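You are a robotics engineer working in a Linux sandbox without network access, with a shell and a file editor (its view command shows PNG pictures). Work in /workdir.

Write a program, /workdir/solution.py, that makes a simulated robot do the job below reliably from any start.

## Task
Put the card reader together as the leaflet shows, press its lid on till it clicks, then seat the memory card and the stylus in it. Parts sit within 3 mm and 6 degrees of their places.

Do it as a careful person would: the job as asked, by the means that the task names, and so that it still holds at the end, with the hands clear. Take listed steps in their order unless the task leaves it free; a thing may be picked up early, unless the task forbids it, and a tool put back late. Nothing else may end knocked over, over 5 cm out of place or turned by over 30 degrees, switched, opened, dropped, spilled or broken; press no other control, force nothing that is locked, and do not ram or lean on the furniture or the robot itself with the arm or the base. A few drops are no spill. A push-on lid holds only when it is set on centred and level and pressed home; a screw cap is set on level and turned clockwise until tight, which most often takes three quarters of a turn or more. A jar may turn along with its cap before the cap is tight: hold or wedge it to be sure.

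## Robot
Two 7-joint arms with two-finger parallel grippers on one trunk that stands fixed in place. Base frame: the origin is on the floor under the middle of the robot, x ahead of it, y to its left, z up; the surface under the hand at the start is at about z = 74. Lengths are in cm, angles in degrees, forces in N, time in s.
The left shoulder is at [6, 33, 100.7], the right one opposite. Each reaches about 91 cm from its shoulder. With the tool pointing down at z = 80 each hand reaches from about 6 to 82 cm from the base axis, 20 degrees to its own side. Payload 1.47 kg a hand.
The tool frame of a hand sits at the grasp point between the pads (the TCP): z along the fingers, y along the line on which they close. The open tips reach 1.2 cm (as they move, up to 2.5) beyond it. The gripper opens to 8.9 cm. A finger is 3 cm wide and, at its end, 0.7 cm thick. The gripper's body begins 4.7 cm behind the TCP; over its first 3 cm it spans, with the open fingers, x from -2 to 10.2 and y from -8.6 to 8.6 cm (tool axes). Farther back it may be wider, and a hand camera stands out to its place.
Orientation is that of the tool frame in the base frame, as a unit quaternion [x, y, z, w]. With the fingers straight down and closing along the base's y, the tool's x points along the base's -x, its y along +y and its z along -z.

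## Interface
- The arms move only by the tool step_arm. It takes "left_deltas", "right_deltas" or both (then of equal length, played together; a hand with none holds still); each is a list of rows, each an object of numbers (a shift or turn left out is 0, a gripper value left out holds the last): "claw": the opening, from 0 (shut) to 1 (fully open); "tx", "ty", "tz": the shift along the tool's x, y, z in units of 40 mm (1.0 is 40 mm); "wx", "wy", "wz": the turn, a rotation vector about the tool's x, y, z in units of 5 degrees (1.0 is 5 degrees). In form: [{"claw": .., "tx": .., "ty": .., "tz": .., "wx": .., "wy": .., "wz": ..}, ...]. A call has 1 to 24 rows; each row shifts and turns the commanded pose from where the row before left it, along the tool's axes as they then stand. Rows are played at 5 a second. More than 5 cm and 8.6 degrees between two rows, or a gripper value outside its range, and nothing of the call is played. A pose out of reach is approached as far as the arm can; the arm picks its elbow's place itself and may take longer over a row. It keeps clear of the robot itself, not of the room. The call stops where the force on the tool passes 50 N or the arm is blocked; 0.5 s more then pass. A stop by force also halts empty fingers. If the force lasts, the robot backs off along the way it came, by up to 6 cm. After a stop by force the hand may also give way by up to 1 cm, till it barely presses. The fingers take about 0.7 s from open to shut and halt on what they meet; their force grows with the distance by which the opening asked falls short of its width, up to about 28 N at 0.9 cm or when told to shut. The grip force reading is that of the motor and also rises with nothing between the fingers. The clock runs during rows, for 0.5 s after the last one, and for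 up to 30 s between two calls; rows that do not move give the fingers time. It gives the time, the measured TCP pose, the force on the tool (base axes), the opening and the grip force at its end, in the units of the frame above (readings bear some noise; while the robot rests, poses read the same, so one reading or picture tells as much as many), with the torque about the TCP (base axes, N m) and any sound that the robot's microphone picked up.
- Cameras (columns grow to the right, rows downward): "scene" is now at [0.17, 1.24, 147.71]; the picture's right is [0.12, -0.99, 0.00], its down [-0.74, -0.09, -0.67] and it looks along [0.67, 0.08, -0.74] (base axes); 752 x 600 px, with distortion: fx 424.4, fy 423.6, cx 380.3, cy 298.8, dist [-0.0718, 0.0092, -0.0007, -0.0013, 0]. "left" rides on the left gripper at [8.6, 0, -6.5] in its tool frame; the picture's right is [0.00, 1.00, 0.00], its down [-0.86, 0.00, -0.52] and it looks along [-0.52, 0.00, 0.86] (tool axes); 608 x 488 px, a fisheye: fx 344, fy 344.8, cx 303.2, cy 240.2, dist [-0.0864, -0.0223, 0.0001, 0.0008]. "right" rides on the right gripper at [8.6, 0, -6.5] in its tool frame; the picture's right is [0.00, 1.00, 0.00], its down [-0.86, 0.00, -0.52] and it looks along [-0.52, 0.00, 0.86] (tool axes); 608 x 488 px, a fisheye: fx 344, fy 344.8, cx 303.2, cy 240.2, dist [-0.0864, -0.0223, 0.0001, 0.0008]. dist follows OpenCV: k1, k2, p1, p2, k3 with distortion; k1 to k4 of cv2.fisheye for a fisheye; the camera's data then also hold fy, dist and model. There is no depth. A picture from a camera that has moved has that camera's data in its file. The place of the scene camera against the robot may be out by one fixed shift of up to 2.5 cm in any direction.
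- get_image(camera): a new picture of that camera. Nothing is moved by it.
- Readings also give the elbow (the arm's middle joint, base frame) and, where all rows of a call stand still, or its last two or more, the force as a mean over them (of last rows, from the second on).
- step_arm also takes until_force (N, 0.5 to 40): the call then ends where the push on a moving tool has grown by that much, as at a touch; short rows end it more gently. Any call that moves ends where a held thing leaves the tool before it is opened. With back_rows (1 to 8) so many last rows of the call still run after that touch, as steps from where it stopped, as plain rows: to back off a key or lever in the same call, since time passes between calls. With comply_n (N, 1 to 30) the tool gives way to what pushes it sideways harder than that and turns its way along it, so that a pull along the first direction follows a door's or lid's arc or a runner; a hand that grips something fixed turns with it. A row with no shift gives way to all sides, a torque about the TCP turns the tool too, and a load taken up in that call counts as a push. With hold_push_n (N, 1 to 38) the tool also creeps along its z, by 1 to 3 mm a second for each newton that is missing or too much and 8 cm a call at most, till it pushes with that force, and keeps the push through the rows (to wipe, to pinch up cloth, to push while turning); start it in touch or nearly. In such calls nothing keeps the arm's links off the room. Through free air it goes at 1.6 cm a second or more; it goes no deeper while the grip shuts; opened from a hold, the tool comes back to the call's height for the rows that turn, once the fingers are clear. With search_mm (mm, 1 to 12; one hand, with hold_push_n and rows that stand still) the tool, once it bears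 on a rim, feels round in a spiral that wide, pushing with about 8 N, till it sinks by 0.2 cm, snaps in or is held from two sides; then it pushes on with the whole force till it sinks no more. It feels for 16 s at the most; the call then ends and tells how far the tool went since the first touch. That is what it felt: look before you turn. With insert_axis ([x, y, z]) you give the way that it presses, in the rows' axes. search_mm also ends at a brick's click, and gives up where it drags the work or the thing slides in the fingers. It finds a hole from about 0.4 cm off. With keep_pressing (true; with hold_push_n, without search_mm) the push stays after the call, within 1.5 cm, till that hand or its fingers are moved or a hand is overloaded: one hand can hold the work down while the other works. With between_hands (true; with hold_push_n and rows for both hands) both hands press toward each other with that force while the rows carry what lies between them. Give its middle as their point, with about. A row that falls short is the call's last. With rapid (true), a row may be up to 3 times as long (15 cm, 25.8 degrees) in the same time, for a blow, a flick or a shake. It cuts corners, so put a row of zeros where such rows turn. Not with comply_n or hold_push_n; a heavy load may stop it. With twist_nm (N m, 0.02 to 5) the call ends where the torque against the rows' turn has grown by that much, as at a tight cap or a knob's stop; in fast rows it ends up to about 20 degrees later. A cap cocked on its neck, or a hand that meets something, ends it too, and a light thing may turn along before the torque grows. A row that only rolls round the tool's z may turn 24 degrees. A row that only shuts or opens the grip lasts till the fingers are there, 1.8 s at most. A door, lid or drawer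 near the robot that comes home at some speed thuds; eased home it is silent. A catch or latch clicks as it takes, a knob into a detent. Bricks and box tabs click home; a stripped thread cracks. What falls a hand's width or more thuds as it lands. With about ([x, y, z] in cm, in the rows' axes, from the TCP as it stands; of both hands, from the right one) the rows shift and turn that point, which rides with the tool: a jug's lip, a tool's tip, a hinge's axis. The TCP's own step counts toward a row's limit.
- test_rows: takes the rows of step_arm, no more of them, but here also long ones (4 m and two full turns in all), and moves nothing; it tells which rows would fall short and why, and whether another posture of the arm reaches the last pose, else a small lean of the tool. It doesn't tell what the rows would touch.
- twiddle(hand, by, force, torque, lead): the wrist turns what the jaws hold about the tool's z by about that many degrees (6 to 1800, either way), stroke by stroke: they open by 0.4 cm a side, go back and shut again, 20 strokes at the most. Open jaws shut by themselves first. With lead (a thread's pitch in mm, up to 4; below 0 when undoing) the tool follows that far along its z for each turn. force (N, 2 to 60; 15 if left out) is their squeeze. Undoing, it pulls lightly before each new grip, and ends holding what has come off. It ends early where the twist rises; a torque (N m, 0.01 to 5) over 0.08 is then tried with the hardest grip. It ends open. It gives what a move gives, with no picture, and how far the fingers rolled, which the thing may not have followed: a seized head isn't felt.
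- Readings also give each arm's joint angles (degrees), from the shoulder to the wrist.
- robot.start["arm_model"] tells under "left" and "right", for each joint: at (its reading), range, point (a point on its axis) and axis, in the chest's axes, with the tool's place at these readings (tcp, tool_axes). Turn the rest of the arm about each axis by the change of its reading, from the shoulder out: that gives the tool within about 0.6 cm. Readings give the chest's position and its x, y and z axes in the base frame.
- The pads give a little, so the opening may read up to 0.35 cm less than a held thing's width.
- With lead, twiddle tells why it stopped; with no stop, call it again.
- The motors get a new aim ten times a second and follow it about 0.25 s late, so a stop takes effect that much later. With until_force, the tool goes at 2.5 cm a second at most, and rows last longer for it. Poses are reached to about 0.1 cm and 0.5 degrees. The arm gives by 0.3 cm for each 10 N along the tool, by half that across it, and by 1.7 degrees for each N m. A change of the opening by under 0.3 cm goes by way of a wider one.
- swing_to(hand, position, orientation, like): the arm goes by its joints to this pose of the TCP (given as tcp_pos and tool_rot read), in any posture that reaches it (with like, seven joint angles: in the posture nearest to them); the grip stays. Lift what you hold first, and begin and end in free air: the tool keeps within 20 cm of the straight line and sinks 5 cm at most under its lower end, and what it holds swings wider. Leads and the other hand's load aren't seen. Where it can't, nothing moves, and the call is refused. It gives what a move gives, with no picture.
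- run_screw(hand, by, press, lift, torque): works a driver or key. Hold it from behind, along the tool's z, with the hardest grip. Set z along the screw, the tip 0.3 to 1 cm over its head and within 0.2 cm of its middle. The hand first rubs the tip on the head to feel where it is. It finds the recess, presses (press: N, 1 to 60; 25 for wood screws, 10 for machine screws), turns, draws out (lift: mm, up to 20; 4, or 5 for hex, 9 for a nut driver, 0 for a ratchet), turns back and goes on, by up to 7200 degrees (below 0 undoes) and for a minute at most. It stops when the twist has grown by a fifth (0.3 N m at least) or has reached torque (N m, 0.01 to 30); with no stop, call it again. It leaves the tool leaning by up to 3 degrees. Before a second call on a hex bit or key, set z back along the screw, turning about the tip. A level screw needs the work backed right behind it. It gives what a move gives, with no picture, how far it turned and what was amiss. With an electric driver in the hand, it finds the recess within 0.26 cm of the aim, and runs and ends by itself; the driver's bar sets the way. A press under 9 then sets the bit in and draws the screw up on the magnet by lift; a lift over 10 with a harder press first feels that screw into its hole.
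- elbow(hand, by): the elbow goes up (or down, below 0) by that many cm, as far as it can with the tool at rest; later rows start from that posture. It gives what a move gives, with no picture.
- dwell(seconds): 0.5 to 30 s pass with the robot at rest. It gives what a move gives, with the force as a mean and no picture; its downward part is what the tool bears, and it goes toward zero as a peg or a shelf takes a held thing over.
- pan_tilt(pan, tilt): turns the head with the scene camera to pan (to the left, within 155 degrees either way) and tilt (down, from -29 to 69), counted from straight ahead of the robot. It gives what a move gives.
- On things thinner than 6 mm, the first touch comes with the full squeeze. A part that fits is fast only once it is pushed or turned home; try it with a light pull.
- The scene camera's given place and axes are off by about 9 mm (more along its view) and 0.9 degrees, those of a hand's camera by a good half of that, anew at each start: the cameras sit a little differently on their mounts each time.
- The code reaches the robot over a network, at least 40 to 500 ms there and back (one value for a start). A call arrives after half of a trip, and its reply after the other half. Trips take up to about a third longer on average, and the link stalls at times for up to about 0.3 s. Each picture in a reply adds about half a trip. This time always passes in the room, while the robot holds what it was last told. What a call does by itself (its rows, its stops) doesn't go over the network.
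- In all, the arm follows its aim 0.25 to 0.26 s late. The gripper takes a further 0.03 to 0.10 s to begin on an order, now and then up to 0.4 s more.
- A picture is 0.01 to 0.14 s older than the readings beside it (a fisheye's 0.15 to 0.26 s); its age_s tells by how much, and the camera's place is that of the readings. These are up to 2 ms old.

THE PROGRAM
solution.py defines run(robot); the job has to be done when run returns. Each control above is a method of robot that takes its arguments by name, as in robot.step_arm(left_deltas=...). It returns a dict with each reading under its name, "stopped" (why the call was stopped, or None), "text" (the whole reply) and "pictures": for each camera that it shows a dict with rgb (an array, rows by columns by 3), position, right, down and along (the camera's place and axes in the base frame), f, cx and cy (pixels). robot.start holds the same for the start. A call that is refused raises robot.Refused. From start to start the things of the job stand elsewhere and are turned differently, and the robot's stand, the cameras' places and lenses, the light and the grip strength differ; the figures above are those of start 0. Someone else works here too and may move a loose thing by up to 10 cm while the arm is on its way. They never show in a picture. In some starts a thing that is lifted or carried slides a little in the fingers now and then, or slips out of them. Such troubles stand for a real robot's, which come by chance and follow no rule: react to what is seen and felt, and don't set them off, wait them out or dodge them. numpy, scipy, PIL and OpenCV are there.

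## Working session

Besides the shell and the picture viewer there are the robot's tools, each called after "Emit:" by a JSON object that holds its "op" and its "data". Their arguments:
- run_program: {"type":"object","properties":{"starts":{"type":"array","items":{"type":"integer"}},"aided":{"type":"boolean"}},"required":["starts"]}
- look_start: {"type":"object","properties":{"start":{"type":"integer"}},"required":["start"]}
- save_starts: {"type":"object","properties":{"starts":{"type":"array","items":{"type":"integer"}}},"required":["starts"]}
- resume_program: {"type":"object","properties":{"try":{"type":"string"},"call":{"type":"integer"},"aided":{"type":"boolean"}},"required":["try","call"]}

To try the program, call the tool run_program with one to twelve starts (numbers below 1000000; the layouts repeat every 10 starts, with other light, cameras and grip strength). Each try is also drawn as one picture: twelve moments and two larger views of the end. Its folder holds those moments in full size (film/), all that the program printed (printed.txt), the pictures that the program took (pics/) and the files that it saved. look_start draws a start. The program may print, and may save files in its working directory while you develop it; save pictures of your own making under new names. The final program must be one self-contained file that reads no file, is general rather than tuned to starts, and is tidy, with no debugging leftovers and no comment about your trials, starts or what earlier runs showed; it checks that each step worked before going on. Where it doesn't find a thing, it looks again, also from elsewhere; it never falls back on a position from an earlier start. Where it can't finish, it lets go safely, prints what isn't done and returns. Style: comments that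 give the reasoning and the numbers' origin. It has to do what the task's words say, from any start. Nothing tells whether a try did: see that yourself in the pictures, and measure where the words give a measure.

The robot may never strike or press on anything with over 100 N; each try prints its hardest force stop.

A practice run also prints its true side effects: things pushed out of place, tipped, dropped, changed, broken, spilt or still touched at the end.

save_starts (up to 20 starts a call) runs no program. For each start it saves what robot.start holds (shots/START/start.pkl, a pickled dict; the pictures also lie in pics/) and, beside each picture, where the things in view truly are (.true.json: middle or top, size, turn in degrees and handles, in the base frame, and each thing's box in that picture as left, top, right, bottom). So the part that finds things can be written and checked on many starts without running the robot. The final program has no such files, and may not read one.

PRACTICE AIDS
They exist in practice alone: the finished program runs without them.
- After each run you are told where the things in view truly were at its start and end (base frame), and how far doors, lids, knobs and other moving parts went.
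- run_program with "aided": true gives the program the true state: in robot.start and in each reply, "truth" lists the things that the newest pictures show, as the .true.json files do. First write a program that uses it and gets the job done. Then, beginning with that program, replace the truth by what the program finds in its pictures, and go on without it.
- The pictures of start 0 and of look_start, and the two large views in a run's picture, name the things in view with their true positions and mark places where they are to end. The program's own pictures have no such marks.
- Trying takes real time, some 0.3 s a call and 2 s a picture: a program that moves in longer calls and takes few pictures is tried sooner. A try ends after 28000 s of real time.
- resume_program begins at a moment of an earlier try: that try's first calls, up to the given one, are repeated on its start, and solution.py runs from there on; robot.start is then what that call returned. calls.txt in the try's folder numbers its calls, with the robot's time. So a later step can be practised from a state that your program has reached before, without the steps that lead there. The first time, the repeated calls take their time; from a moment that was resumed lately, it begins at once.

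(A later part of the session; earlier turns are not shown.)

```bash
cd /workdir; cat src/70_job.py
```

```text
# ---------------------------------------------------------------------------
# The job
# ---------------------------------------------------------------------------
WORK_SPOT = np.array([46.0, 0.0])  # here both hands reach the reader with any turn of the wrist
TOUCH = 3.0  # N; the force reading's noise stays under 2 N
MOST_TRIES = 14  # moves and searches for one part; one to three do when nothing goes wrong


class Job(Cell):
    """Moves the parts, and checks each move."""

    def pick(self, name, move):
        """Looks closely at a part, then grips it as planned."""
        arm, planned, tool = move.arm, move.start, move.start @ move.grasp
        self.park(self.other(arm))
        relief, opening = self.relief(), min(move.width + 4, FULL_OPENING)
        above = raised(shifted(tool, -2 * tool[:3, 2]), 2.5)
        # A second picture from beside the first tells the height of a part that isn't lying flat.
        spots = np.array([raised(above @ pose(by), up) for up in (0, 2, 4, 7, 10)
                          for by in ([0, 0, 0], [0, 6, 0], [0, -6, 0], [6, 0, 0], [-6, 0, 0])])
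        cost = strain(arm.shoulder, spots) + norm(spots[:, :3, 3] - above[:3, 3], 1)
        cost[relief.room(relief.wide, spots, arm.points(opening)) < 1] = np.inf
        first, views = spots[cost.argmin()], []
        cost[norm((spots - first)[:, :2, 3], 1) < 3] = np.inf
        for p in [spots[cost.argmin()]] * int(np.isfinite(cost.min())) + [first]:
            arm.travel(p, relief, opening)
            views.append(arm.look())
        others = scene_of(self.standing(name))
        start = best_pose(views, SHAPES[name], [planned], grid(1.2, 1.2, 0.08), others, toll=0.05)[1]
        guess = measure(name, start, views, self.things, (8, 4, 2, 1.5))
        if guess.agreement < SEEN:
            self.lost.add(name)
            raise Trouble(f'the {name} is not where it was')
        found = self.things[name] = nearest_alike(name, guess.pose, planned)
        if norm(apply(found, SHAPES[name].corners) - apply(planned, SHAPES[name].corners), 1).max() > 0.7:
            raise Trouble(f'the {name} lies differently from what was thought')

        grasp = found @ move.grasp
        target = grasp @ inverse(views[-1].tool) @ arm.tcp
        arm.travel(raised(target, 2.5), self.relief(), move.width + 2 * GAP)
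        self.lost.add(name)  # from here on the fingers may have moved it
        if arm.move(target, 0.3, until_force=TOUCH + 1) and arm.tcp[2, 3] > target[2, 3] + 0.25:
            raise Trouble(f'the fingers met something on their way to the {name}')
        arm.width = move.width
        arm.grip(0)
        if not arm.holds() or arm.opening > move.width + 0.3:
            arm.grip(arm.opening + 2 * GAP + move.width * (not arm.holds()))
            raise Trouble(f'the fingers missed the {name}')
        arm.load = (name, inverse(grasp) @ raised(found, target[2, 3] - arm.tcp[2, 3]))
        self.lost.discard(name)

    def lift(self, arm):
        """Slowly out of whatever the part stands in."""
        if arm.move(raised(arm.aim, 1.5), 0.4):
            raise Trouble(f'the {arm.load[0]} did not come up')

    def release(self, arm):
        name, in_hand = arm.load
        self.things[name] = arm.tcp @ in_hand
        arm.load = None
        arm.grip(arm.width + 2 * GAP)
        clear = raised(arm.aim, 2.4)  # the deepest grasp
        arm.play(line(arm.aim, clear, 0.4))
        arm.play([raised(clear, 1.5)] * 4, min(arm.width + 4, FULL_OPENING))

    def watch(self, holder, tool, point):
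        """Sets the idle hand's camera to look aslant at a point, where the holder goes to a pose.

        The holder's own camera can't tell how a part slides or pivots between the pads;
        this one can, if it looks partly along the line on which they close.
        """
        arm, relief = self.other(holder), self.relief()
        points = arm.points(FULL_OPENING)
        body = holder.points(min(holder.width + 4, FULL_OPENING))
        busy = np.vstack([apply(p, body) for p in (holder.aim, tool, raised(tool, 4))])
        tree, screen = KDTree(busy), KDTree(busy[norm(busy - point, 1) > 6])
        options = []
        for bearing, distance in itertools.product(range(30, 166, 15), (24, 28, 33)):
            rot = rz(bearing * arm.sign + 180) @ ry(-32) @ DOWN
            eye, _, along = (pose(rot=rot) @ arm.camera_on_tool)[:3, [3, 1, 2]].T
            place = pose(point - distance * along - eye, rot)
            place = raised(place, max(1.5 - relief.room(relief.wide, place[None], points)[0], 0))
            sight = point - np.linspace(4, distance, 15)[:, None] * along
            cost = (strain(arm.shoulder, place) + (distance - 24) / 5 + abs(bearing - 100) / 100
                    + 6 * max(0.65 - abs(along @ tool[:3, 1]), 0)
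                    + 3 * (screen.query(sight)[0].min() < 2)
                    - (norm(place[:3, 3] - arm.aim[:3, 3]) < 1.5))
            # The points lie up to 3 cm apart, so 4 cm between them leave about 3 cm of air.
            if tree.query(apply(place, points))[0].min() > 4 and np.isfinite(cost):
                options.append((cost, place))
        if not options:
            raise Trouble('the other hand has no place to look on from')
        place = min(options, key=lambda option: option[0])[1]
        if norm(place[:3, 3] - arm.aim[:3, 3]) > 1.5:
            if norm(arm.aim[:3, 3] - point) < 25:  # not straight past the holder
                self.park(arm)
            arm.travel(place, relief, FULL_OPENING)

    def both_views(self, arm):
        own, side = arm.look(), self.other(arm).look()
        side.hand += own.hand
        # The two arms' ideas of the room differ by a few millimetres; a fit may take that out.
        side.mount = Mount(side.mount.error, 0.15, 0.2)
        return [own, side]

    def held_guess(self, arm, views, others):
        """Where the held part is. Between flat pads it can only slide, or pivot about their axis."""
        name, in_hand = arm.load
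        tool = views[0].tool
        pivot = pose([0, 0, tip_depth(arm.width) - 0.6])
        poses = [tool @ pivot @ pose(rot=ry(a)) @ inverse(pivot) @ in_hand
                 for a in (0, -5, 5, -10, 10, -17, 17, -25, 25)]
        slides = grid(0.96, 0.96, 0.08) @ (tool[:3, :3] @ rx(90)).T
        p = best_pose(views, SHAPES[name], poses, slides, others, 1.5, toll=0.06)[1]
        return Guess(SHAPES[name], p, [0.3, 0.1, 0.3, 1, 4, 1.5], tool[:3, :3])

    def reader_guesses(self, name, views, others):
        """Guesses for the parts of the reader by which a part's seat is found, the surest first."""
        names = [self.landmark()] + [SEATS[name][0]] * (SEATS[name][0] != self.landmark())
        if name == 'lid':  # it hides the board
            names = ['shell', 'battery']
        was = self.things[names[0]]
        others = others + scene_of(self.standing(names[0], name))
        turns = [was @ pose(rot=rz(a)) for a in (0, -3, 3)]
        self.move_reader(names[0], best_pose(views, SHAPES[names[0]], turns, grid(0.7, 0.7, 0.07),
                                             others, 1.5, toll=0.1)[1])
        return {n: Guess(SHAPES[n], self.things[n], [0.2, 0.2, 0.1, 0.3, 0.3, 3]) for n in names}

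    def adopt_reader(self, guesses):
        first = next(iter(guesses))
        if guesses[first].agreement < 0.3:
            self.lost.add(self.landmark())
            raise Trouble('the reader is not where it was')
        self.move_reader(first, guesses[first].pose)
        for name, guess in guesses.items():
            if guess.agreement > 0.3:
                self.things[name] = guess.pose

    def sight(self, arm):
        """Measures the held part and the reader, with both hands' cameras at once."""
        name = arm.load[0]
        views = self.both_views(arm)
        held = self.held_guess(arm, views, scene_of(self.standing()))
        hosts = self.reader_guesses(name, views, [(held.shape, held.pose)])
        fit([held, *hosts.values()], views, (4, 2, 1.5), scene_of(self.standing(*hosts)),
            [views[1].mount])
        self.adopt_reader(hosts)
        if held.agreement < 0.25:
            raise Trouble(f'the {name} is not to be made out in the hand')
        arm.load = (name, inverse(views[0].tool) @ held.pose)
        # From the camera's idea of the tool's pose to the arm's own, which the moves go by.
        return arm.tcp @ inverse(views[0].tool)

    def target(self, arm):
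        """The tool's pose that puts the held part in its seat."""
        name, in_hand = arm.load
        held, seat = arm.tcp @ in_hand, self.seat(name)
        if name == 'stylus' and abs(wrap(2 * heading(seat[:3, :3].T @ held[:3, 0]))) > 40:
            seat = pose(seat[:3, 3], rz(heading(held[:3, 0])))  # it is turned once it is in
        return nearest_alike(name, seat, held) @ inverse(in_hand)

    def can_seat(self, arm):
        """Whether the arm reaches, and the fingers have room, with the part held as it now is."""
        tool, relief = self.target(arm)[None], self.relief()
        points = np.vstack(hand_points(arm.width, arm.width))
        stretch, _, twist, _ = posture(arm.shoulder, tool[0])
        return stretch < 64.4 and abs(twist) < 165 and relief.room(relief.bare, tool, points)[0] > -0.15

    def insert(self, arm, goal):
        """Carries the held part to its seat and lowers it in. Tries again where it stops on the rim."""
        name = arm.load[0]
        entry = SEATS[name][2]
        hover = entry + (3.0 if name == 'lid' else 1.4)  # the lid must leave the shell in sight
        home = goal @ inverse(arm.load[1])
        self.park(self.other(arm))
        arm.travel(raised(home, hover), self.relief())
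        self.watch(arm, home, goal[:3, 3] + entry * UP)
        for attempt in range(8):
            # The clearances, 0.3 to 0.8 mm, are no wider than the arm's scatter, so a second
            # try often does it. After every other one it looks again, or feels for the hole.
            if attempt % 2 == 0:
                arm.play(line(arm.aim, raised(home, hover), 0.4) + [raised(home, hover)] * 2)
                home = self.sight(arm) @ self.target(arm)
                if not self.can_seat(arm):
                    raise Trouble(f'the {name} has slid too far in the fingers')
                self.watch(arm, home, goal[:3, 3] + entry * UP)
            over = raised(home, entry + 0.3)
            start = raised(arm.aim, max(over[2, 3] - arm.aim[2, 3], 0))
            level = raised(over, min(start[2, 3] - over[2, 3], 0.6))
            arm.play(line(arm.aim, start, 0.3) + line(start, level, 0.4, 3) + line(level, over, 0.2),
                     until_force=2 * TOUCH)
            arm.play(line(arm.aim, over, 0.1) + line(over, raised(home, -0.3), 0.1), until_force=TOUCH)
            if not arm.holds():
                raise Trouble(f'the {name} left the fingers')
            if arm.tcp[2, 3] - home[2, 3] > 0.25 and attempt in (3, 5, 7):
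                arm.play([arm.aim] * 3, hold_push_n=6, search_mm=2,
                         insert_axis=(arm.aim[:3, :3].T @ -UP).tolist())
            if arm.tcp[2, 3] - home[2, 3] < entry - 0.3:
                break
        else:
            raise Trouble(f'the {name} does not go in')
        if arm.tcp[2, 3] - home[2, 3] > 0.1 and name != 'lid':
            arm.move(raised(arm.aim, home[2, 3] - arm.aim[2, 3] - 0.4), 0.1, until_force=8)

    def turn_in_seat(self, arm):
        name, in_hand = arm.load
        held = arm.tcp @ in_hand
        turn = rz(heading(nearest_alike(name, self.seat(name), held)[:3, 0]) - heading(held[:3, 0]))
        path = line(held, pose(held[:3, 3], turn @ held[:3, :3]), 1, 5)
        arm.play([p @ inverse(in_hand) for p in path + path[-1:]])

    def inspect(self, name, arm):
        """Looks with both cameras whether a part, let go of, is in its seat and the rest still are."""
        views = self.both_views(arm)
        hosts = self.reader_guesses(name, views, [(SHAPES[name], self.things[name])])
        others = scene_of(self.standing(name))
        seat = nearest_alike(name, self.seat(name), self.things[name])
        shifts = np.vstack([raised(np.eye(4), z)[:3, 3] + grid(0.3, 0.3, 0.1)
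                            for z in np.arange(-0.3, 1.0, 0.1)])
        start = best_pose(views, SHAPES[name], [self.things[name], seat], shifts, others, 1.5, 0.05)[1]
        part = Guess(SHAPES[name], start, [0.3, 0.3, 0.3, 6, 6, 8])
        fit([part, *hosts.values()], views, (6, 4, 2, 1.5), scene_of(self.standing(name, *hosts)),
            [views[1].mount])
        self.things[name] = part.pose
        if part.agreement < SEEN:
            self.lost.add(name)
        self.adopt_reader(hosts)
        for earlier in list(self.seated):
            self.check(earlier, views)
        return name not in self.lost and self.in_seat(name)

    def press_lid(self, arm):
        """Presses on the lid with the tips of both fingers, one over each long wall, till it clicks."""
        opening = 3.6  # the light pipe passes between the tips
        top = self.things['lid'] @ pose([0, 0, 2.4 + tip_depth(opening)])
        tools = np.array([pose(top[:3, 3], attitude(heading(top[:3, 0]) + a)) for a in (0, 180)])
        tool = tools[(strain(arm.shoulder, tools) + norm(tools - arm.aim, (1, 2))).argmin()]
        self.watch(arm, tool, self.things['lid'][:3, 3] + UP)
        arm.travel(raised(tool, 1.0), self.relief(), opening)
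        arm.move(raised(tool, -1.0), 0.1, until_force=TOUCH)
        clicked = False
        for force in (12, 24, 36):
            arm.play([arm.aim] * 12, hold_push_n=force)
            clicked = 'click' in arm.reply['text']
            if clicked:
                break
        arm.play(line(arm.aim, raised(arm.aim, 4), 0.5))
        arm.play([arm.aim] * 3, FULL_OPENING)
        self.things['lid'] = self.seat('lid')
        return clicked

    def set_down(self, arm, goal):
        """Puts the held part on the table, and sees how it has come to rest."""
        name = arm.load[0]
        self.park(self.other(arm))
        arm.travel(raised(goal @ inverse(arm.load[1]), 1.5), self.relief())
        views, others = [arm.look()], scene_of(self.standing())
        held = self.held_guess(arm, views, others)
        fit([held], views, (4, 2, 1.5), others)
        if held.agreement > SEEN:
            arm.load = (name, inverse(views[0].tool) @ held.pose)
        tool = nearest_alike(name, goal, arm.tcp @ arm.load[1]) @ inverse(arm.load[1])
        arm.play(line(arm.aim, raised(tool, 1), 0.4, 3) + line(raised(tool, 1), raised(tool, -1), 0.15),
                 until_force=TOUCH)
        self.release(arm)
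        guess = measure(name, self.things[name], [arm.look()], self.things, (8, 4, 2, 1.5))
        self.things[name] = guess.pose
        if guess.agreement < SEEN:
            self.lost.add(name)

    def unload(self, arm):
        """Puts what a hand holds on a free spot, in the way of resting that is easiest to reach."""
        name, in_hand = arm.load
        spot = self.spare_spot(name)
        goals = np.array([rest @ turn for rest in rests_at(name, spot) for turn in SYMMETRIES[name]])
        costs = hand_costs([arm], goals @ inverse(in_hand), arm.width, self.relief(), False)[0]
        as_held = resting(name, (arm.tcp @ in_hand)[:3, :3], spot)
        self.set_down(arm, goals[costs.argmin()] if np.isfinite(costs.min()) else as_held)

    def goals(self, name):
        """Where a part is to go, with an added cost for poses that need one more move."""
        if name == 'shell':
            spot = self.free_spot(WORK_SPOT, 12, name)
            return [(pose(spot, rz(yaw)), 0) for yaw in (0, 180)]
        if SEATS[name][0] not in self.seated:  # its seat is still to come: about there
            return [(pose([*WORK_SPOT, TABLE + 0.5]), 0)]
        if name == 'stylus' and not self.only_turned(name):
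            return [(self.seat(name) @ pose(rot=rz(yaw)), 3 * bool(yaw)) for yaw in range(0, 180, 30)]
        return [(self.seat(name), 0)]

    def only_turned(self, name):
        return name == 'stylus' and (np.abs(self.misfit(name)[:3]) < [0.3, 0.3, 9]).all()

    def spare_spot(self, name):
        """A free spot for a part to wait on, beside the place of the work."""
        work = self.things['shell'][:2, 3] if self.seated else self.free_spot(WORK_SPOT, 12, 'shell')
        side = 1 if centre_of(name, self.things[name])[1] > work[1] else -1
        return self.free_spot(work[:2] + [2, 17 * side], 9, name)

    def plan(self, name, direct=True):
        return plan(name, self.things[name], self.goals(name), self.spare_spot(name), self.arms,
                    self.relief(name), direct)

    def neighbours(self, name):
        """The loose parts by their distance from a part, seen from above; the nearest first."""
        def points(part):
            return apply(self.things[part], SHAPES[part].points[::4])[:, :2]

        outline = cv2.convexHull(points(name).astype(np.float32))
        return sorted((min(-cv2.pointPolygonTest(outline, tuple(q), True) for q in points(part)), part)
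                      for part in STEPS if part in self.things and part not in self.seated + [name])

    def put_aside(self, name):
        move = self.plan(name, direct=False)
        if move is None:
            raise Trouble(f'there is no way to get hold of the {name}')
        self.pick(name, move)
        self.lift(move.arm)
        self.set_down(move.arm, move.goal)

    def advance(self, name):
        """Makes the next move toward getting a part into its place."""
        for needed in (self.landmark(), name):
            if needed in self.lost:
                return self.search(needed)
        arm = next((arm for arm in self.arms if arm.load), None)
        if arm:
            if arm.load[0] != name or name == 'shell' or not self.can_seat(arm):
                return self.unload(arm)
            goal = self.target(arm) @ arm.load[1]
        else:
            distance, nearest = (self.neighbours(name) + [(np.inf, None)])[0]
            move = None if name == 'shell' and distance < 0.1 else self.plan(name)
            if move is None and distance < 6 and nearest != 'shell':
                return self.search(nearest) if nearest in self.lost else self.put_aside(nearest)
            if move is None:
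                self.lost.add(name)  # a closer look may show one
                raise Trouble(f'there is no way to get hold of the {name}')
            arm, goal = move.arm, move.goal
            turning = self.only_turned(name)
            self.pick(name, move)
            if not turning:
                self.lift(arm)
            if name == 'shell' or not move.final:
                self.set_down(arm, goal)
                if move.final and name not in self.lost:
                    self.seated.append(name)
                return None
        if self.only_turned(name):
            self.turn_in_seat(arm)
            self.watch(arm, arm.aim, centre_of(name, self.things[name]))
        else:
            self.insert(arm, goal)
        self.release(arm)
        if name == 'lid':
            self.press_lid(arm)
        if self.inspect(name, arm):
            self.seated.append(name)
        return None

    def recover(self):
        """After trouble: notes what the hands still hold, and lifts them out of the work."""
        for arm in self.arms:
            arm.play([arm.aim] * 2)
            if arm.load and not arm.holds():
                name, in_hand = arm.load
                self.things[name] = resting(name, RESTS[name][0], (arm.tcp @ in_hand)[:2, 3])
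                self.lost.add(name)
                arm.load = None
            arm.move(raised(arm.aim, np.clip(TABLE + 12 - arm.aim[2, 3], 0, 4)), 0.4)
            if arm.load:
                self.things[arm.load[0]] = arm.tcp @ arm.load[1]

    def still_to_do(self):
        return [name for name in STEPS if name not in self.seated]

    def work(self):
        """Takes the steps in their order; gives up where one of them keeps going wrong."""
        self.survey()
        tries = dict.fromkeys(STEPS, 0)
        while self.still_to_do() and max(tries.values()) < MOST_TRIES:
            name = self.still_to_do()[0]
            tries[name] += 1
            try:
                self.advance(name)
            except (Trouble, self.robot.Refused) as trouble:
                print(f'{name}: {trouble}')
                self.recover()

    def withdraw(self):
        """Puts down what is still held, and takes both hands clear."""
        for arm in self.arms:
            if arm.load:
                self.unload(arm)
        for arm in self.arms:
            self.park(arm)


def run(robot):
    job = Job(robot)
    for stage in (job.work, job.withdraw):
        try:
            stage()
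        except (Trouble, robot.Refused) as trouble:
            print(trouble)
            job.recover()
    missing = job.still_to_do()
    print('Not in place: ' + ', '.join(missing) if missing else 'The card reader is put together.')
```

```bash
cd /workdir; kill $(ps -o ppid= -p $(pgrep -f "sleep 20" | head -1)) 2>/dev/null; cat src/10_geometry.py src/20_parts.py src/25_hand.py
```

```text
import copy
import functools
import itertools

import cv2
import numpy as np
from scipy.spatial import KDTree
from scipy.spatial.transform import Rotation

# ---------------------------------------------------------------------------
# Geometry. Lengths are in cm, angles in degrees, poses are 4 x 4 matrices.
# ---------------------------------------------------------------------------
TABLE = 74.0  # height of the work surface, from the robot's description
UP = np.array([0.0, 0.0, 1.0])


def pose(at=(0, 0, 0), rot=None):
    out = np.eye(4)
    out[:3, 3] = at
    if rot is not None:
        out[:3, :3] = rot
    return out


def spin(vector):
    """Rotation matrix of a rotation vector given in degrees."""
    return cv2.Rodrigues(np.radians(np.asarray(vector, float)))[0]


def rx(angle):
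    return spin([angle, 0, 0])


def ry(angle):
    return spin([0, angle, 0])


def rz(angle):
    return spin([0, 0, angle])


def turn_vector(rot):
    return np.degrees(Rotation.from_matrix(rot).as_rotvec())


def inverse(p):
    return pose(-p[:3, :3].T @ p[:3, 3], p[:3, :3].T)


def apply(p, points):
    return np.asarray(points, float) @ p[:3, :3].T + p[:3, 3]


def shifted(p, by):
    return pose(p[:3, 3] + by, p[:3, :3])


def raised(p, by):
    return shifted(p, by * UP)


def norm(vector, axis=None):
    return np.linalg.norm(vector, axis=axis)


def unit(vector):
    vector = np.asarray(vector, float)
    return vector / (np.linalg.norm(vector, axis=-1, keepdims=True) + 1e-12)


def angle_between(a, b):
    return np.degrees(np.arccos(np.clip(unit(a) @ unit(b), -1, 1)))


def wrap(angle):
    return (angle + 180) % 360 - 180


def heading(vector):
    return np.degrees(np.arctan2(vector[1], vector[0]))


def least_turn(a, b):
    """The smallest rotation that takes direction a to direction b."""
    axis = np.cross(a, b)
    if norm(axis) < 1e-9:
        axis = np.cross(a, [0.6, 0.48, 0.64])
    return spin(unit(axis) * angle_between(a, b))


# ---------------------------------------------------------------------------
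# Shapes: convex solids with convex cuts, good for ray casting and for edges.
# ---------------------------------------------------------------------------
def rect(x0, x1, y0, y1, corner=0.0):
    if not corner:
        return np.array([[x0, y0], [x1, y0], [x1, y1], [x0, y1]], float)
    c = corner
    return np.array([[x0 + c, y0], [x1 - c, y0], [x1, y0 + c], [x1, y1 - c],
                     [x1 - c, y1], [x0 + c, y1], [x0, y1 - c], [x0, y0 + c]], float)


def oblong(length, width, corner=0.0, x=0.0, y=0.0):
    return rect(x - length / 2, x + length / 2, y - width / 2, y + width / 2, corner)


def disc(diameter, x=0.0, y=0.0, sides=20):
    a = np.arange(sides) * 2 * np.pi / sides
    # The corners stand out a little, so that the polygon has the circle's mean radius.
    radius = diameter / 2 * (1 + (np.pi / sides) ** 2 / 3)
    return np.stack([x + radius * np.cos(a), y + radius * np.sin(a)], 1)


class Solid:
    """A convex body through a stack of (height, outline) rings."""

    def __init__(self, rings, colour=None, cuts=(), place=None):
        self.colour, self.cuts = colour, list(cuts)
        v = np.array([np.c_[outline, np.full(len(outline), z)] for z, outline in rings])
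        ahead = np.roll(v, -1, 1)
        side = unit(np.cross(ahead[:-1] - v[:-1] + ahead[1:] - v[1:], v[1:] - v[:-1]))
        cap = np.tile(UP, (1, v.shape[1], 1))
        faces = np.concatenate([-cap, side, cap])
        # An edge is its two ends and the normals of the faces that meet there.
        around = np.stack([v, ahead, faces[:-1], faces[1:]], 2).reshape(-1, 4, 3)
        upright = np.stack([v[:-1], v[1:], side, np.roll(side, 1, 1)], 2).reshape(-1, 4, 3)
        self.edges = np.concatenate([around, upright])
        self.normals = np.vstack([side.reshape(-1, 3), -UP, UP])
        on_face = np.vstack([v[:-1].reshape(-1, 3), v[0, 0], v[-1, 0]])
        self.corners = v.reshape(-1, 3)
        if place is not None:
            self.edges = self.edges @ place[:3, :3].T
            self.edges[:, :2] += place[:3, 3]
            self.normals = self.normals @ place[:3, :3].T
            on_face, self.corners = apply(place, on_face), apply(place, self.corners)
        self.offsets = (self.normals * on_face).sum(1)
        self.centre = self.corners.mean(0)
        self.radius = norm(self.corners - self.centre, 1).max()

    def span(self, origin, rays):
        """Where each ray enters and leaves, and through which faces."""
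        slope = rays @ self.normals.T
        slope[np.abs(slope) < 1e-9] = 1e-9
        t = (self.offsets - self.normals @ origin) / slope
        enter, leave = np.where(slope < 0, t, -np.inf), np.where(slope > 0, t, np.inf)
        first, last = enter.argmax(1), leave.argmin(1)
        rows = np.arange(len(rays))
        return enter[rows, first], leave[rows, last], first, last

    def outside(self, points):
        """About how far points lie outside the body, cuts left aside (inside: below 0)."""
        return (points @ self.normals.T - self.offsets).max(-1)


def prism(outline, z0, z1, colour=None, cuts=(), place=None):
    return Solid([(z0, outline), (z1, outline)], colour, cuts, place)


def turned(profile, colour=None, x=0.0, y=0.0, cuts=(), place=None, sides=20):
    """A round body from (height, diameter) pairs."""
    return Solid([(z, disc(d, x, y, sides)) for z, d in profile], colour, cuts, place)


class Shape:
    """Solids in a thing's own frame, with points along their edges to look for."""

    def __init__(self, solids, spacing=0.15):
        self.solids = solids
        edges = np.concatenate([part.edges for s in solids for part in [s] + s.cuts])
        hollow = np.concatenate([np.full(len(part.edges), part is not s)
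                                 for s in solids for part in [s] + s.cuts])
        count = np.maximum(1, np.round(norm(edges[:, 1] - edges[:, 0], 1) / spacing)).astype(int)
        self.edge = np.repeat(np.arange(len(edges)), count)
        self.share = np.concatenate([(np.arange(n) + 0.5) / n for n in count])
        e = edges[self.edge]
        self.points = e[:, 0] + self.share[:, None] * (e[:, 1] - e[:, 0])
        self.tangents, self.faces = unit(e[:, 1] - e[:, 0]), e[:, 2:]
        # Faces that meet at under 25 degrees are facets of a round surface.
        self.crease = (e[:, 2] * e[:, 3]).sum(1) < np.cos(np.radians(25))
        self.hollow = hollow[self.edge]
        self.corners = np.vstack([s.corners for s in solids])
        self.centre = (self.corners.min(0) + self.corners.max(0)) / 2
        self.radius = norm(self.corners - self.centre, 1).max()

    def cast(self, origin, rays):
        """Distance, surface normal and colour of what each ray meets first."""
        depth = np.full(len(rays), np.inf)
        normal, colour = np.zeros((len(rays), 3)), np.zeros((len(rays), 3))
        for s in self.solids:
            to = s.centre - origin
            near = np.flatnonzero(to @ to - (rays @ to) ** 2 < s.radius ** 2)
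            t, end, face, _ = s.span(origin, rays[near])
            met = (t < end) & (t > 0) & (t < depth[near])
            near, t, end, n = near[met], t[met], end[met], s.normals[face[met]]
            spans = [(cut, cut.span(origin, rays[near])) for cut in s.cuts]
            for cut, (t0, t1, _, last) in spans + spans[::-1]:
                through = (t0 < t + 1e-4) & (t < t1)
                t[through], n[through] = t1[through], -cut.normals[last[through]]
            met = (t < end - 1e-4) & (t < depth[near])
            depth[near[met]], normal[near[met]], colour[near[met]] = t[met], n[met], s.colour
        return depth, normal, colour


# ---------------------------------------------------------------------------
# The parts, measured in close-up pictures. Each has its origin in the middle of
# its foot; x runs along the reader toward the battery, y away from the buttons.
# Colours are those of a top face, as shares of the table's red, green and blue.
# ---------------------------------------------------------------------------
GREY, BLACK, WHITE = (0.66, 0.66, 0.66), (0.27, 0.27, 0.27), (1.45, 1.42, 1.4)
GREEN, BLUE, RED, MINT = (0.42, 0.78, 0.48), (0.43, 0.7, 1.2), (1.35, 0.4, 0.38), (0.58, 1.25, 0.85)
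BRASS, YELLOW, ORANGE = (1.15, 0.96, 0.52), (1.45, 1.2, 0.4), (1.05, 0.58, 0.38)
METAL = (np.nan,) * 3

BUTTON_AT, PIPE_AT, SLEEVE_AT, CARD_AT = (-2.7, -0.8), (-0.6, -0.9), (2.9, 1.5), (-1.6, 1.2)


def shell_shape():
    inner = oblong(8.58, 4.58)
    solids = [prism(oblong(9.6, 5.6, 0.1), 0, 0.3, GREY),
              prism(oblong(9.0, 5.0, 0.08), 0.3, 1.2, GREY, [prism(inner, 0.3, 1.2)]),
              prism(rect(1.5, 4.29, -2.29, 2.29), 0.3, 0.88, GREY,
                    [prism(oblong(2.48, 2.87, 0, 2.9, -0.8), 0.3, 0.88),
                     prism(disc(1.18, *SLEEVE_AT), 0.3, 0.88)])]
    solids += [prism(disc(0.7, x, y, 16), 0.3, 0.7, GREY) for x in (-3.7, 0.9) for y in (-1.7, 1.7)]
    solids += [turned([(0.7, 0.34), (1.22, 0.34), (1.3, 0.2)], GREY, x, y, sides=12)
               for x, y in ((-3.7, -1.7), (0.9, 1.7))]
    return Shape(solids)


def board_shape():
    holes = [prism(disc(0.42, 2.3 * s, 1.7 * s, 12), 0, 0.16) for s in (-1, 1)]
    chips = [(2.17, 0.05, 0.7, 0.9), (-2.28, 0.45, 0.5, 0.5), (-0.8, 0.3, 0.8, 0.4)]
    return Shape([prism(oblong(5.5, 4.3, 0.08), 0, 0.16, GREEN, holes),
                  prism(oblong(3.0, 0.78, 0, -0.2, 1.2), 0.16, 1.58, METAL),
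                  prism(oblong(2.48, 0.27, 0, -0.2, 1.2), 1.58, 1.585, BLACK),
                  prism(disc(1.4, 0.8, -0.9), 0.16, 0.8, BLACK,
                        [prism(disc(1.06, 0.8, -0.9), 0.16, 0.8)]),
                  prism(oblong(1.0, 1.0, 0, -1.3, -0.8), 0.16, 0.55, BLACK),
                  prism(disc(0.38, -1.3, -0.8, 12), 0.55, 1.11, (1.2, 1.2, 1.15))]
                 + [prism(oblong(a, b, 0, x, y), 0.16, 0.2, BLACK) for x, y, a, b in chips])


def lid_shape():
    # The holes are drawn as dark plugs under their bevels, which is how they look.
    holes = ((1.4, BUTTON_AT), (1.1, PIPE_AT), (1.2, SLEEVE_AT))
    bevels = [turned([(2.31, d), (2.4, d + 0.18)], None, *at) for d, at in holes]
    return Shape([prism(oblong(9.6, 5.6, 0.12), 0, 2.4, WHITE, bevels),
                  prism(oblong(2.6, 0.35, 0, *CARD_AT), 2.4, 2.405, BLACK)]
                 + [prism(disc(d, *at), 2.31, 2.315, BLACK) for d, at in holes])


def stylus_shape():
    cones = [turned([(1.35, 0.65), (1.95, 0.05)], BLACK, place=pose([0, 0, 5.75], ry(a)), sides=12)
             for a in (90, -90)]
    return Shape([prism(disc(0.45, sides=16), 0, 3.75, METAL),
                  prism(oblong(1.4, 1.4, 0.08), 3.75, 4.95, BLACK),
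                  prism(oblong(1.8, 1.9, 0.2), 4.95, 5.33, BLACK),
                  prism(oblong(2.68, 2.1, 0.3), 5.33, 6.9, BLACK)] + cones)


def leaflet_shape():
    # A sheet that leans back by 30 degrees; its origin is the middle of its lower edge.
    lean = pose([0, 0, 0.3], rx(-30))
    return Shape([prism(rect(-21, 21, 0, 0.3), 0, 30.2, (1.75, 1.68, 1.56), place=lean)], 0.5)


def holder_shape(plate, blocks):
    """An orange holder: a plate screwed to the table, with (length, x, height) blocks on it."""
    length, width = plate
    return Shape([prism(oblong(length, width), 0, 0.2, ORANGE)]
                 + [prism(oblong(a, width, 0, x), 0.2, z, ORANGE) for a, x, z in blocks], 0.25)


SHAPES = {
    'shell': shell_shape(),
    'board': board_shape(),
    'battery': Shape([prism(oblong(2.4, 2.8), 0, 1.8, BLUE)]),
    'sleeve': Shape([prism(disc(1.1), 0, 2.8, BRASS, [prism(disc(0.62, sides=12), 0, 2.8)])], 0.08),
    'button': Shape([turned([(0, 1.28), (2.05, 1.28), (2.2, 1.0)], RED)], 0.08),
    'pipe': Shape([turned([(0, 0.8), (0.1, 0.98), (2.3, 0.98), (2.4, 0.8)], MINT)], 0.08),
    'lid': lid_shape(),
    'card': Shape([prism(oblong(2.4, 0.21), 0, 3.2, YELLOW),
                   prism(rect(-1.02, 1.02, -0.11, -0.1), 1.95, 3.05, WHITE)], 0.1),  # its label
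    'stylus': stylus_shape(),
    'leaflet': leaflet_shape(),
    'rack': holder_shape((13.3, 2.55), [(10.9, 0, 0.95)]),
    'card holder': holder_shape((6.35, 1.95), [(3.55, 0, 1.23)]),
    'stand': holder_shape((8.3, 2.8), [(5.5, 0, 5.0)]),
    'cradle': holder_shape((6.2, 3.0), [(0.5, -1.35, 1.3), (0.5, 1.35, 1.3)]),
}


# ---------------------------------------------------------------------------
# The hand, in the tool's frame: the robot's description, and for the fingers
# what the hand's own camera shows of them.
# ---------------------------------------------------------------------------
DOWN = np.diag([-1.0, 1.0, -1.0])  # fingers down, camera toward the robot
FULL_OPENING = 8.88
PAD = 1.48  # half the width of a pad


def tip_depth(opening):
    """How far the finger tips reach beyond the TCP: they swing on links 5.5 cm long."""
    return np.sqrt(5.5 ** 2 - (opening / 2 - 0.9) ** 2) - 2.95


def block(x0, x1, y0, y1, z0, z1):
    return prism(rect(x0, x1, min(y0, y1), max(y0, y1)), z0, z1, (0.1, 0.1, 0.1))


@functools.lru_cache(None)
def finger_shape(opening):
    """Plate, pad and rib of both fingers. They look 2.2 mm shorter than a touch shows them to be."""
    h, t = opening / 2, tip_depth(opening) - 0.22
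    solids = []
    for s in (-1, 1):
        on_plate = pose([0, s * (h + 0.09), t - 1.82], np.eye(3)[[1, 2, 0]])
        solids += [block(-1.52, 1.52, s * (h + 0.16), s * (h + 0.74), t - 3.55, t),
                   prism(oblong(3.72, 2 * PAD, 0.2), -0.07, 0.07, (0.1, 0.1, 0.1), place=on_plate),
                   block(-0.75, 0.75, s * (h + 0.74), s * (h + 1.42), t - 3.5, t - 0.96)]
    return Shape(solids)


@functools.lru_cache(None)
def knuckle_shape(opening):
    """Rough blocks round the links and the palm, which hide the bottom of the picture."""
    h, t = opening / 2, tip_depth(opening)
    return Shape([block(-1.9, 1.9, s * (h + 0.1), s * (h + 5), -7, t - 3.3) for s in (-1, 1)]
                 + [block(-2, 2, -7, 7, -8, -3.3)], 5)


def skin(x0, x1, y0, y1, z0, z1, spacing):
    """Points all over the outside of a block, and of its mirror image on the other finger."""
    ends = np.array([[x0, y0, z0], [x1, y1, z1]])
    steps = [np.linspace(a, b, int(np.ceil((b - a) / spacing)) + 1) for a, b in ends.T]
    points = np.stack(np.meshgrid(*steps), -1).reshape(-1, 3)
    points = points[(points[:, None] == ends).any((1, 2))]
    return np.vstack([points, points * [1, -1, 1]])


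@functools.lru_cache(None)
def hand_points(width, opening):
    """Points on the fingers, their links and the hand's body, between two openings."""
    shut, wide = width / 2, opening / 2
    t = max(tip_depth(width), tip_depth(opening))
    tips = np.vstack([skin(-1.52, 1.52, shut, wide + 0.74, t - 0.01, t, 0.3),
                      skin(-0.75, 0.75, wide + 0.9, wide + 1.42, t - 0.97, t - 0.96, 0.3)]
                     + [skin(x, x, shut, wide + 0.74, t - 3.6, t, 0.35) for x in (-1.52, 1.52)])
    links = np.vstack([skin(-1.3, 1.3, shut + 0.5, wide + 2.0, t - 5.3, t - 3.9, 0.7),
                       skin(-1.3, 1.3, wide + 2.0, wide + 3.4, t - 6.7, t - 5.3, 0.7)])
    body = np.vstack([skin(-1.5, 1.5, 0.7, max(wide + 3.7, 5.0), -8, -5.2, 1.4),  # palm
                      skin(2, 10.2, 0.6, 1.8, -11, -4.7, 1.4),  # camera
                      skin(-3.8, 3.8, 0.7, 5.5, -14, -7.7, 1.6),  # housing
                      skin(-4.5, 4.5, 1.5, 4.5, -29, -14, 3.0)])  # wrist
    return np.unique(tips, axis=0), links, body
```

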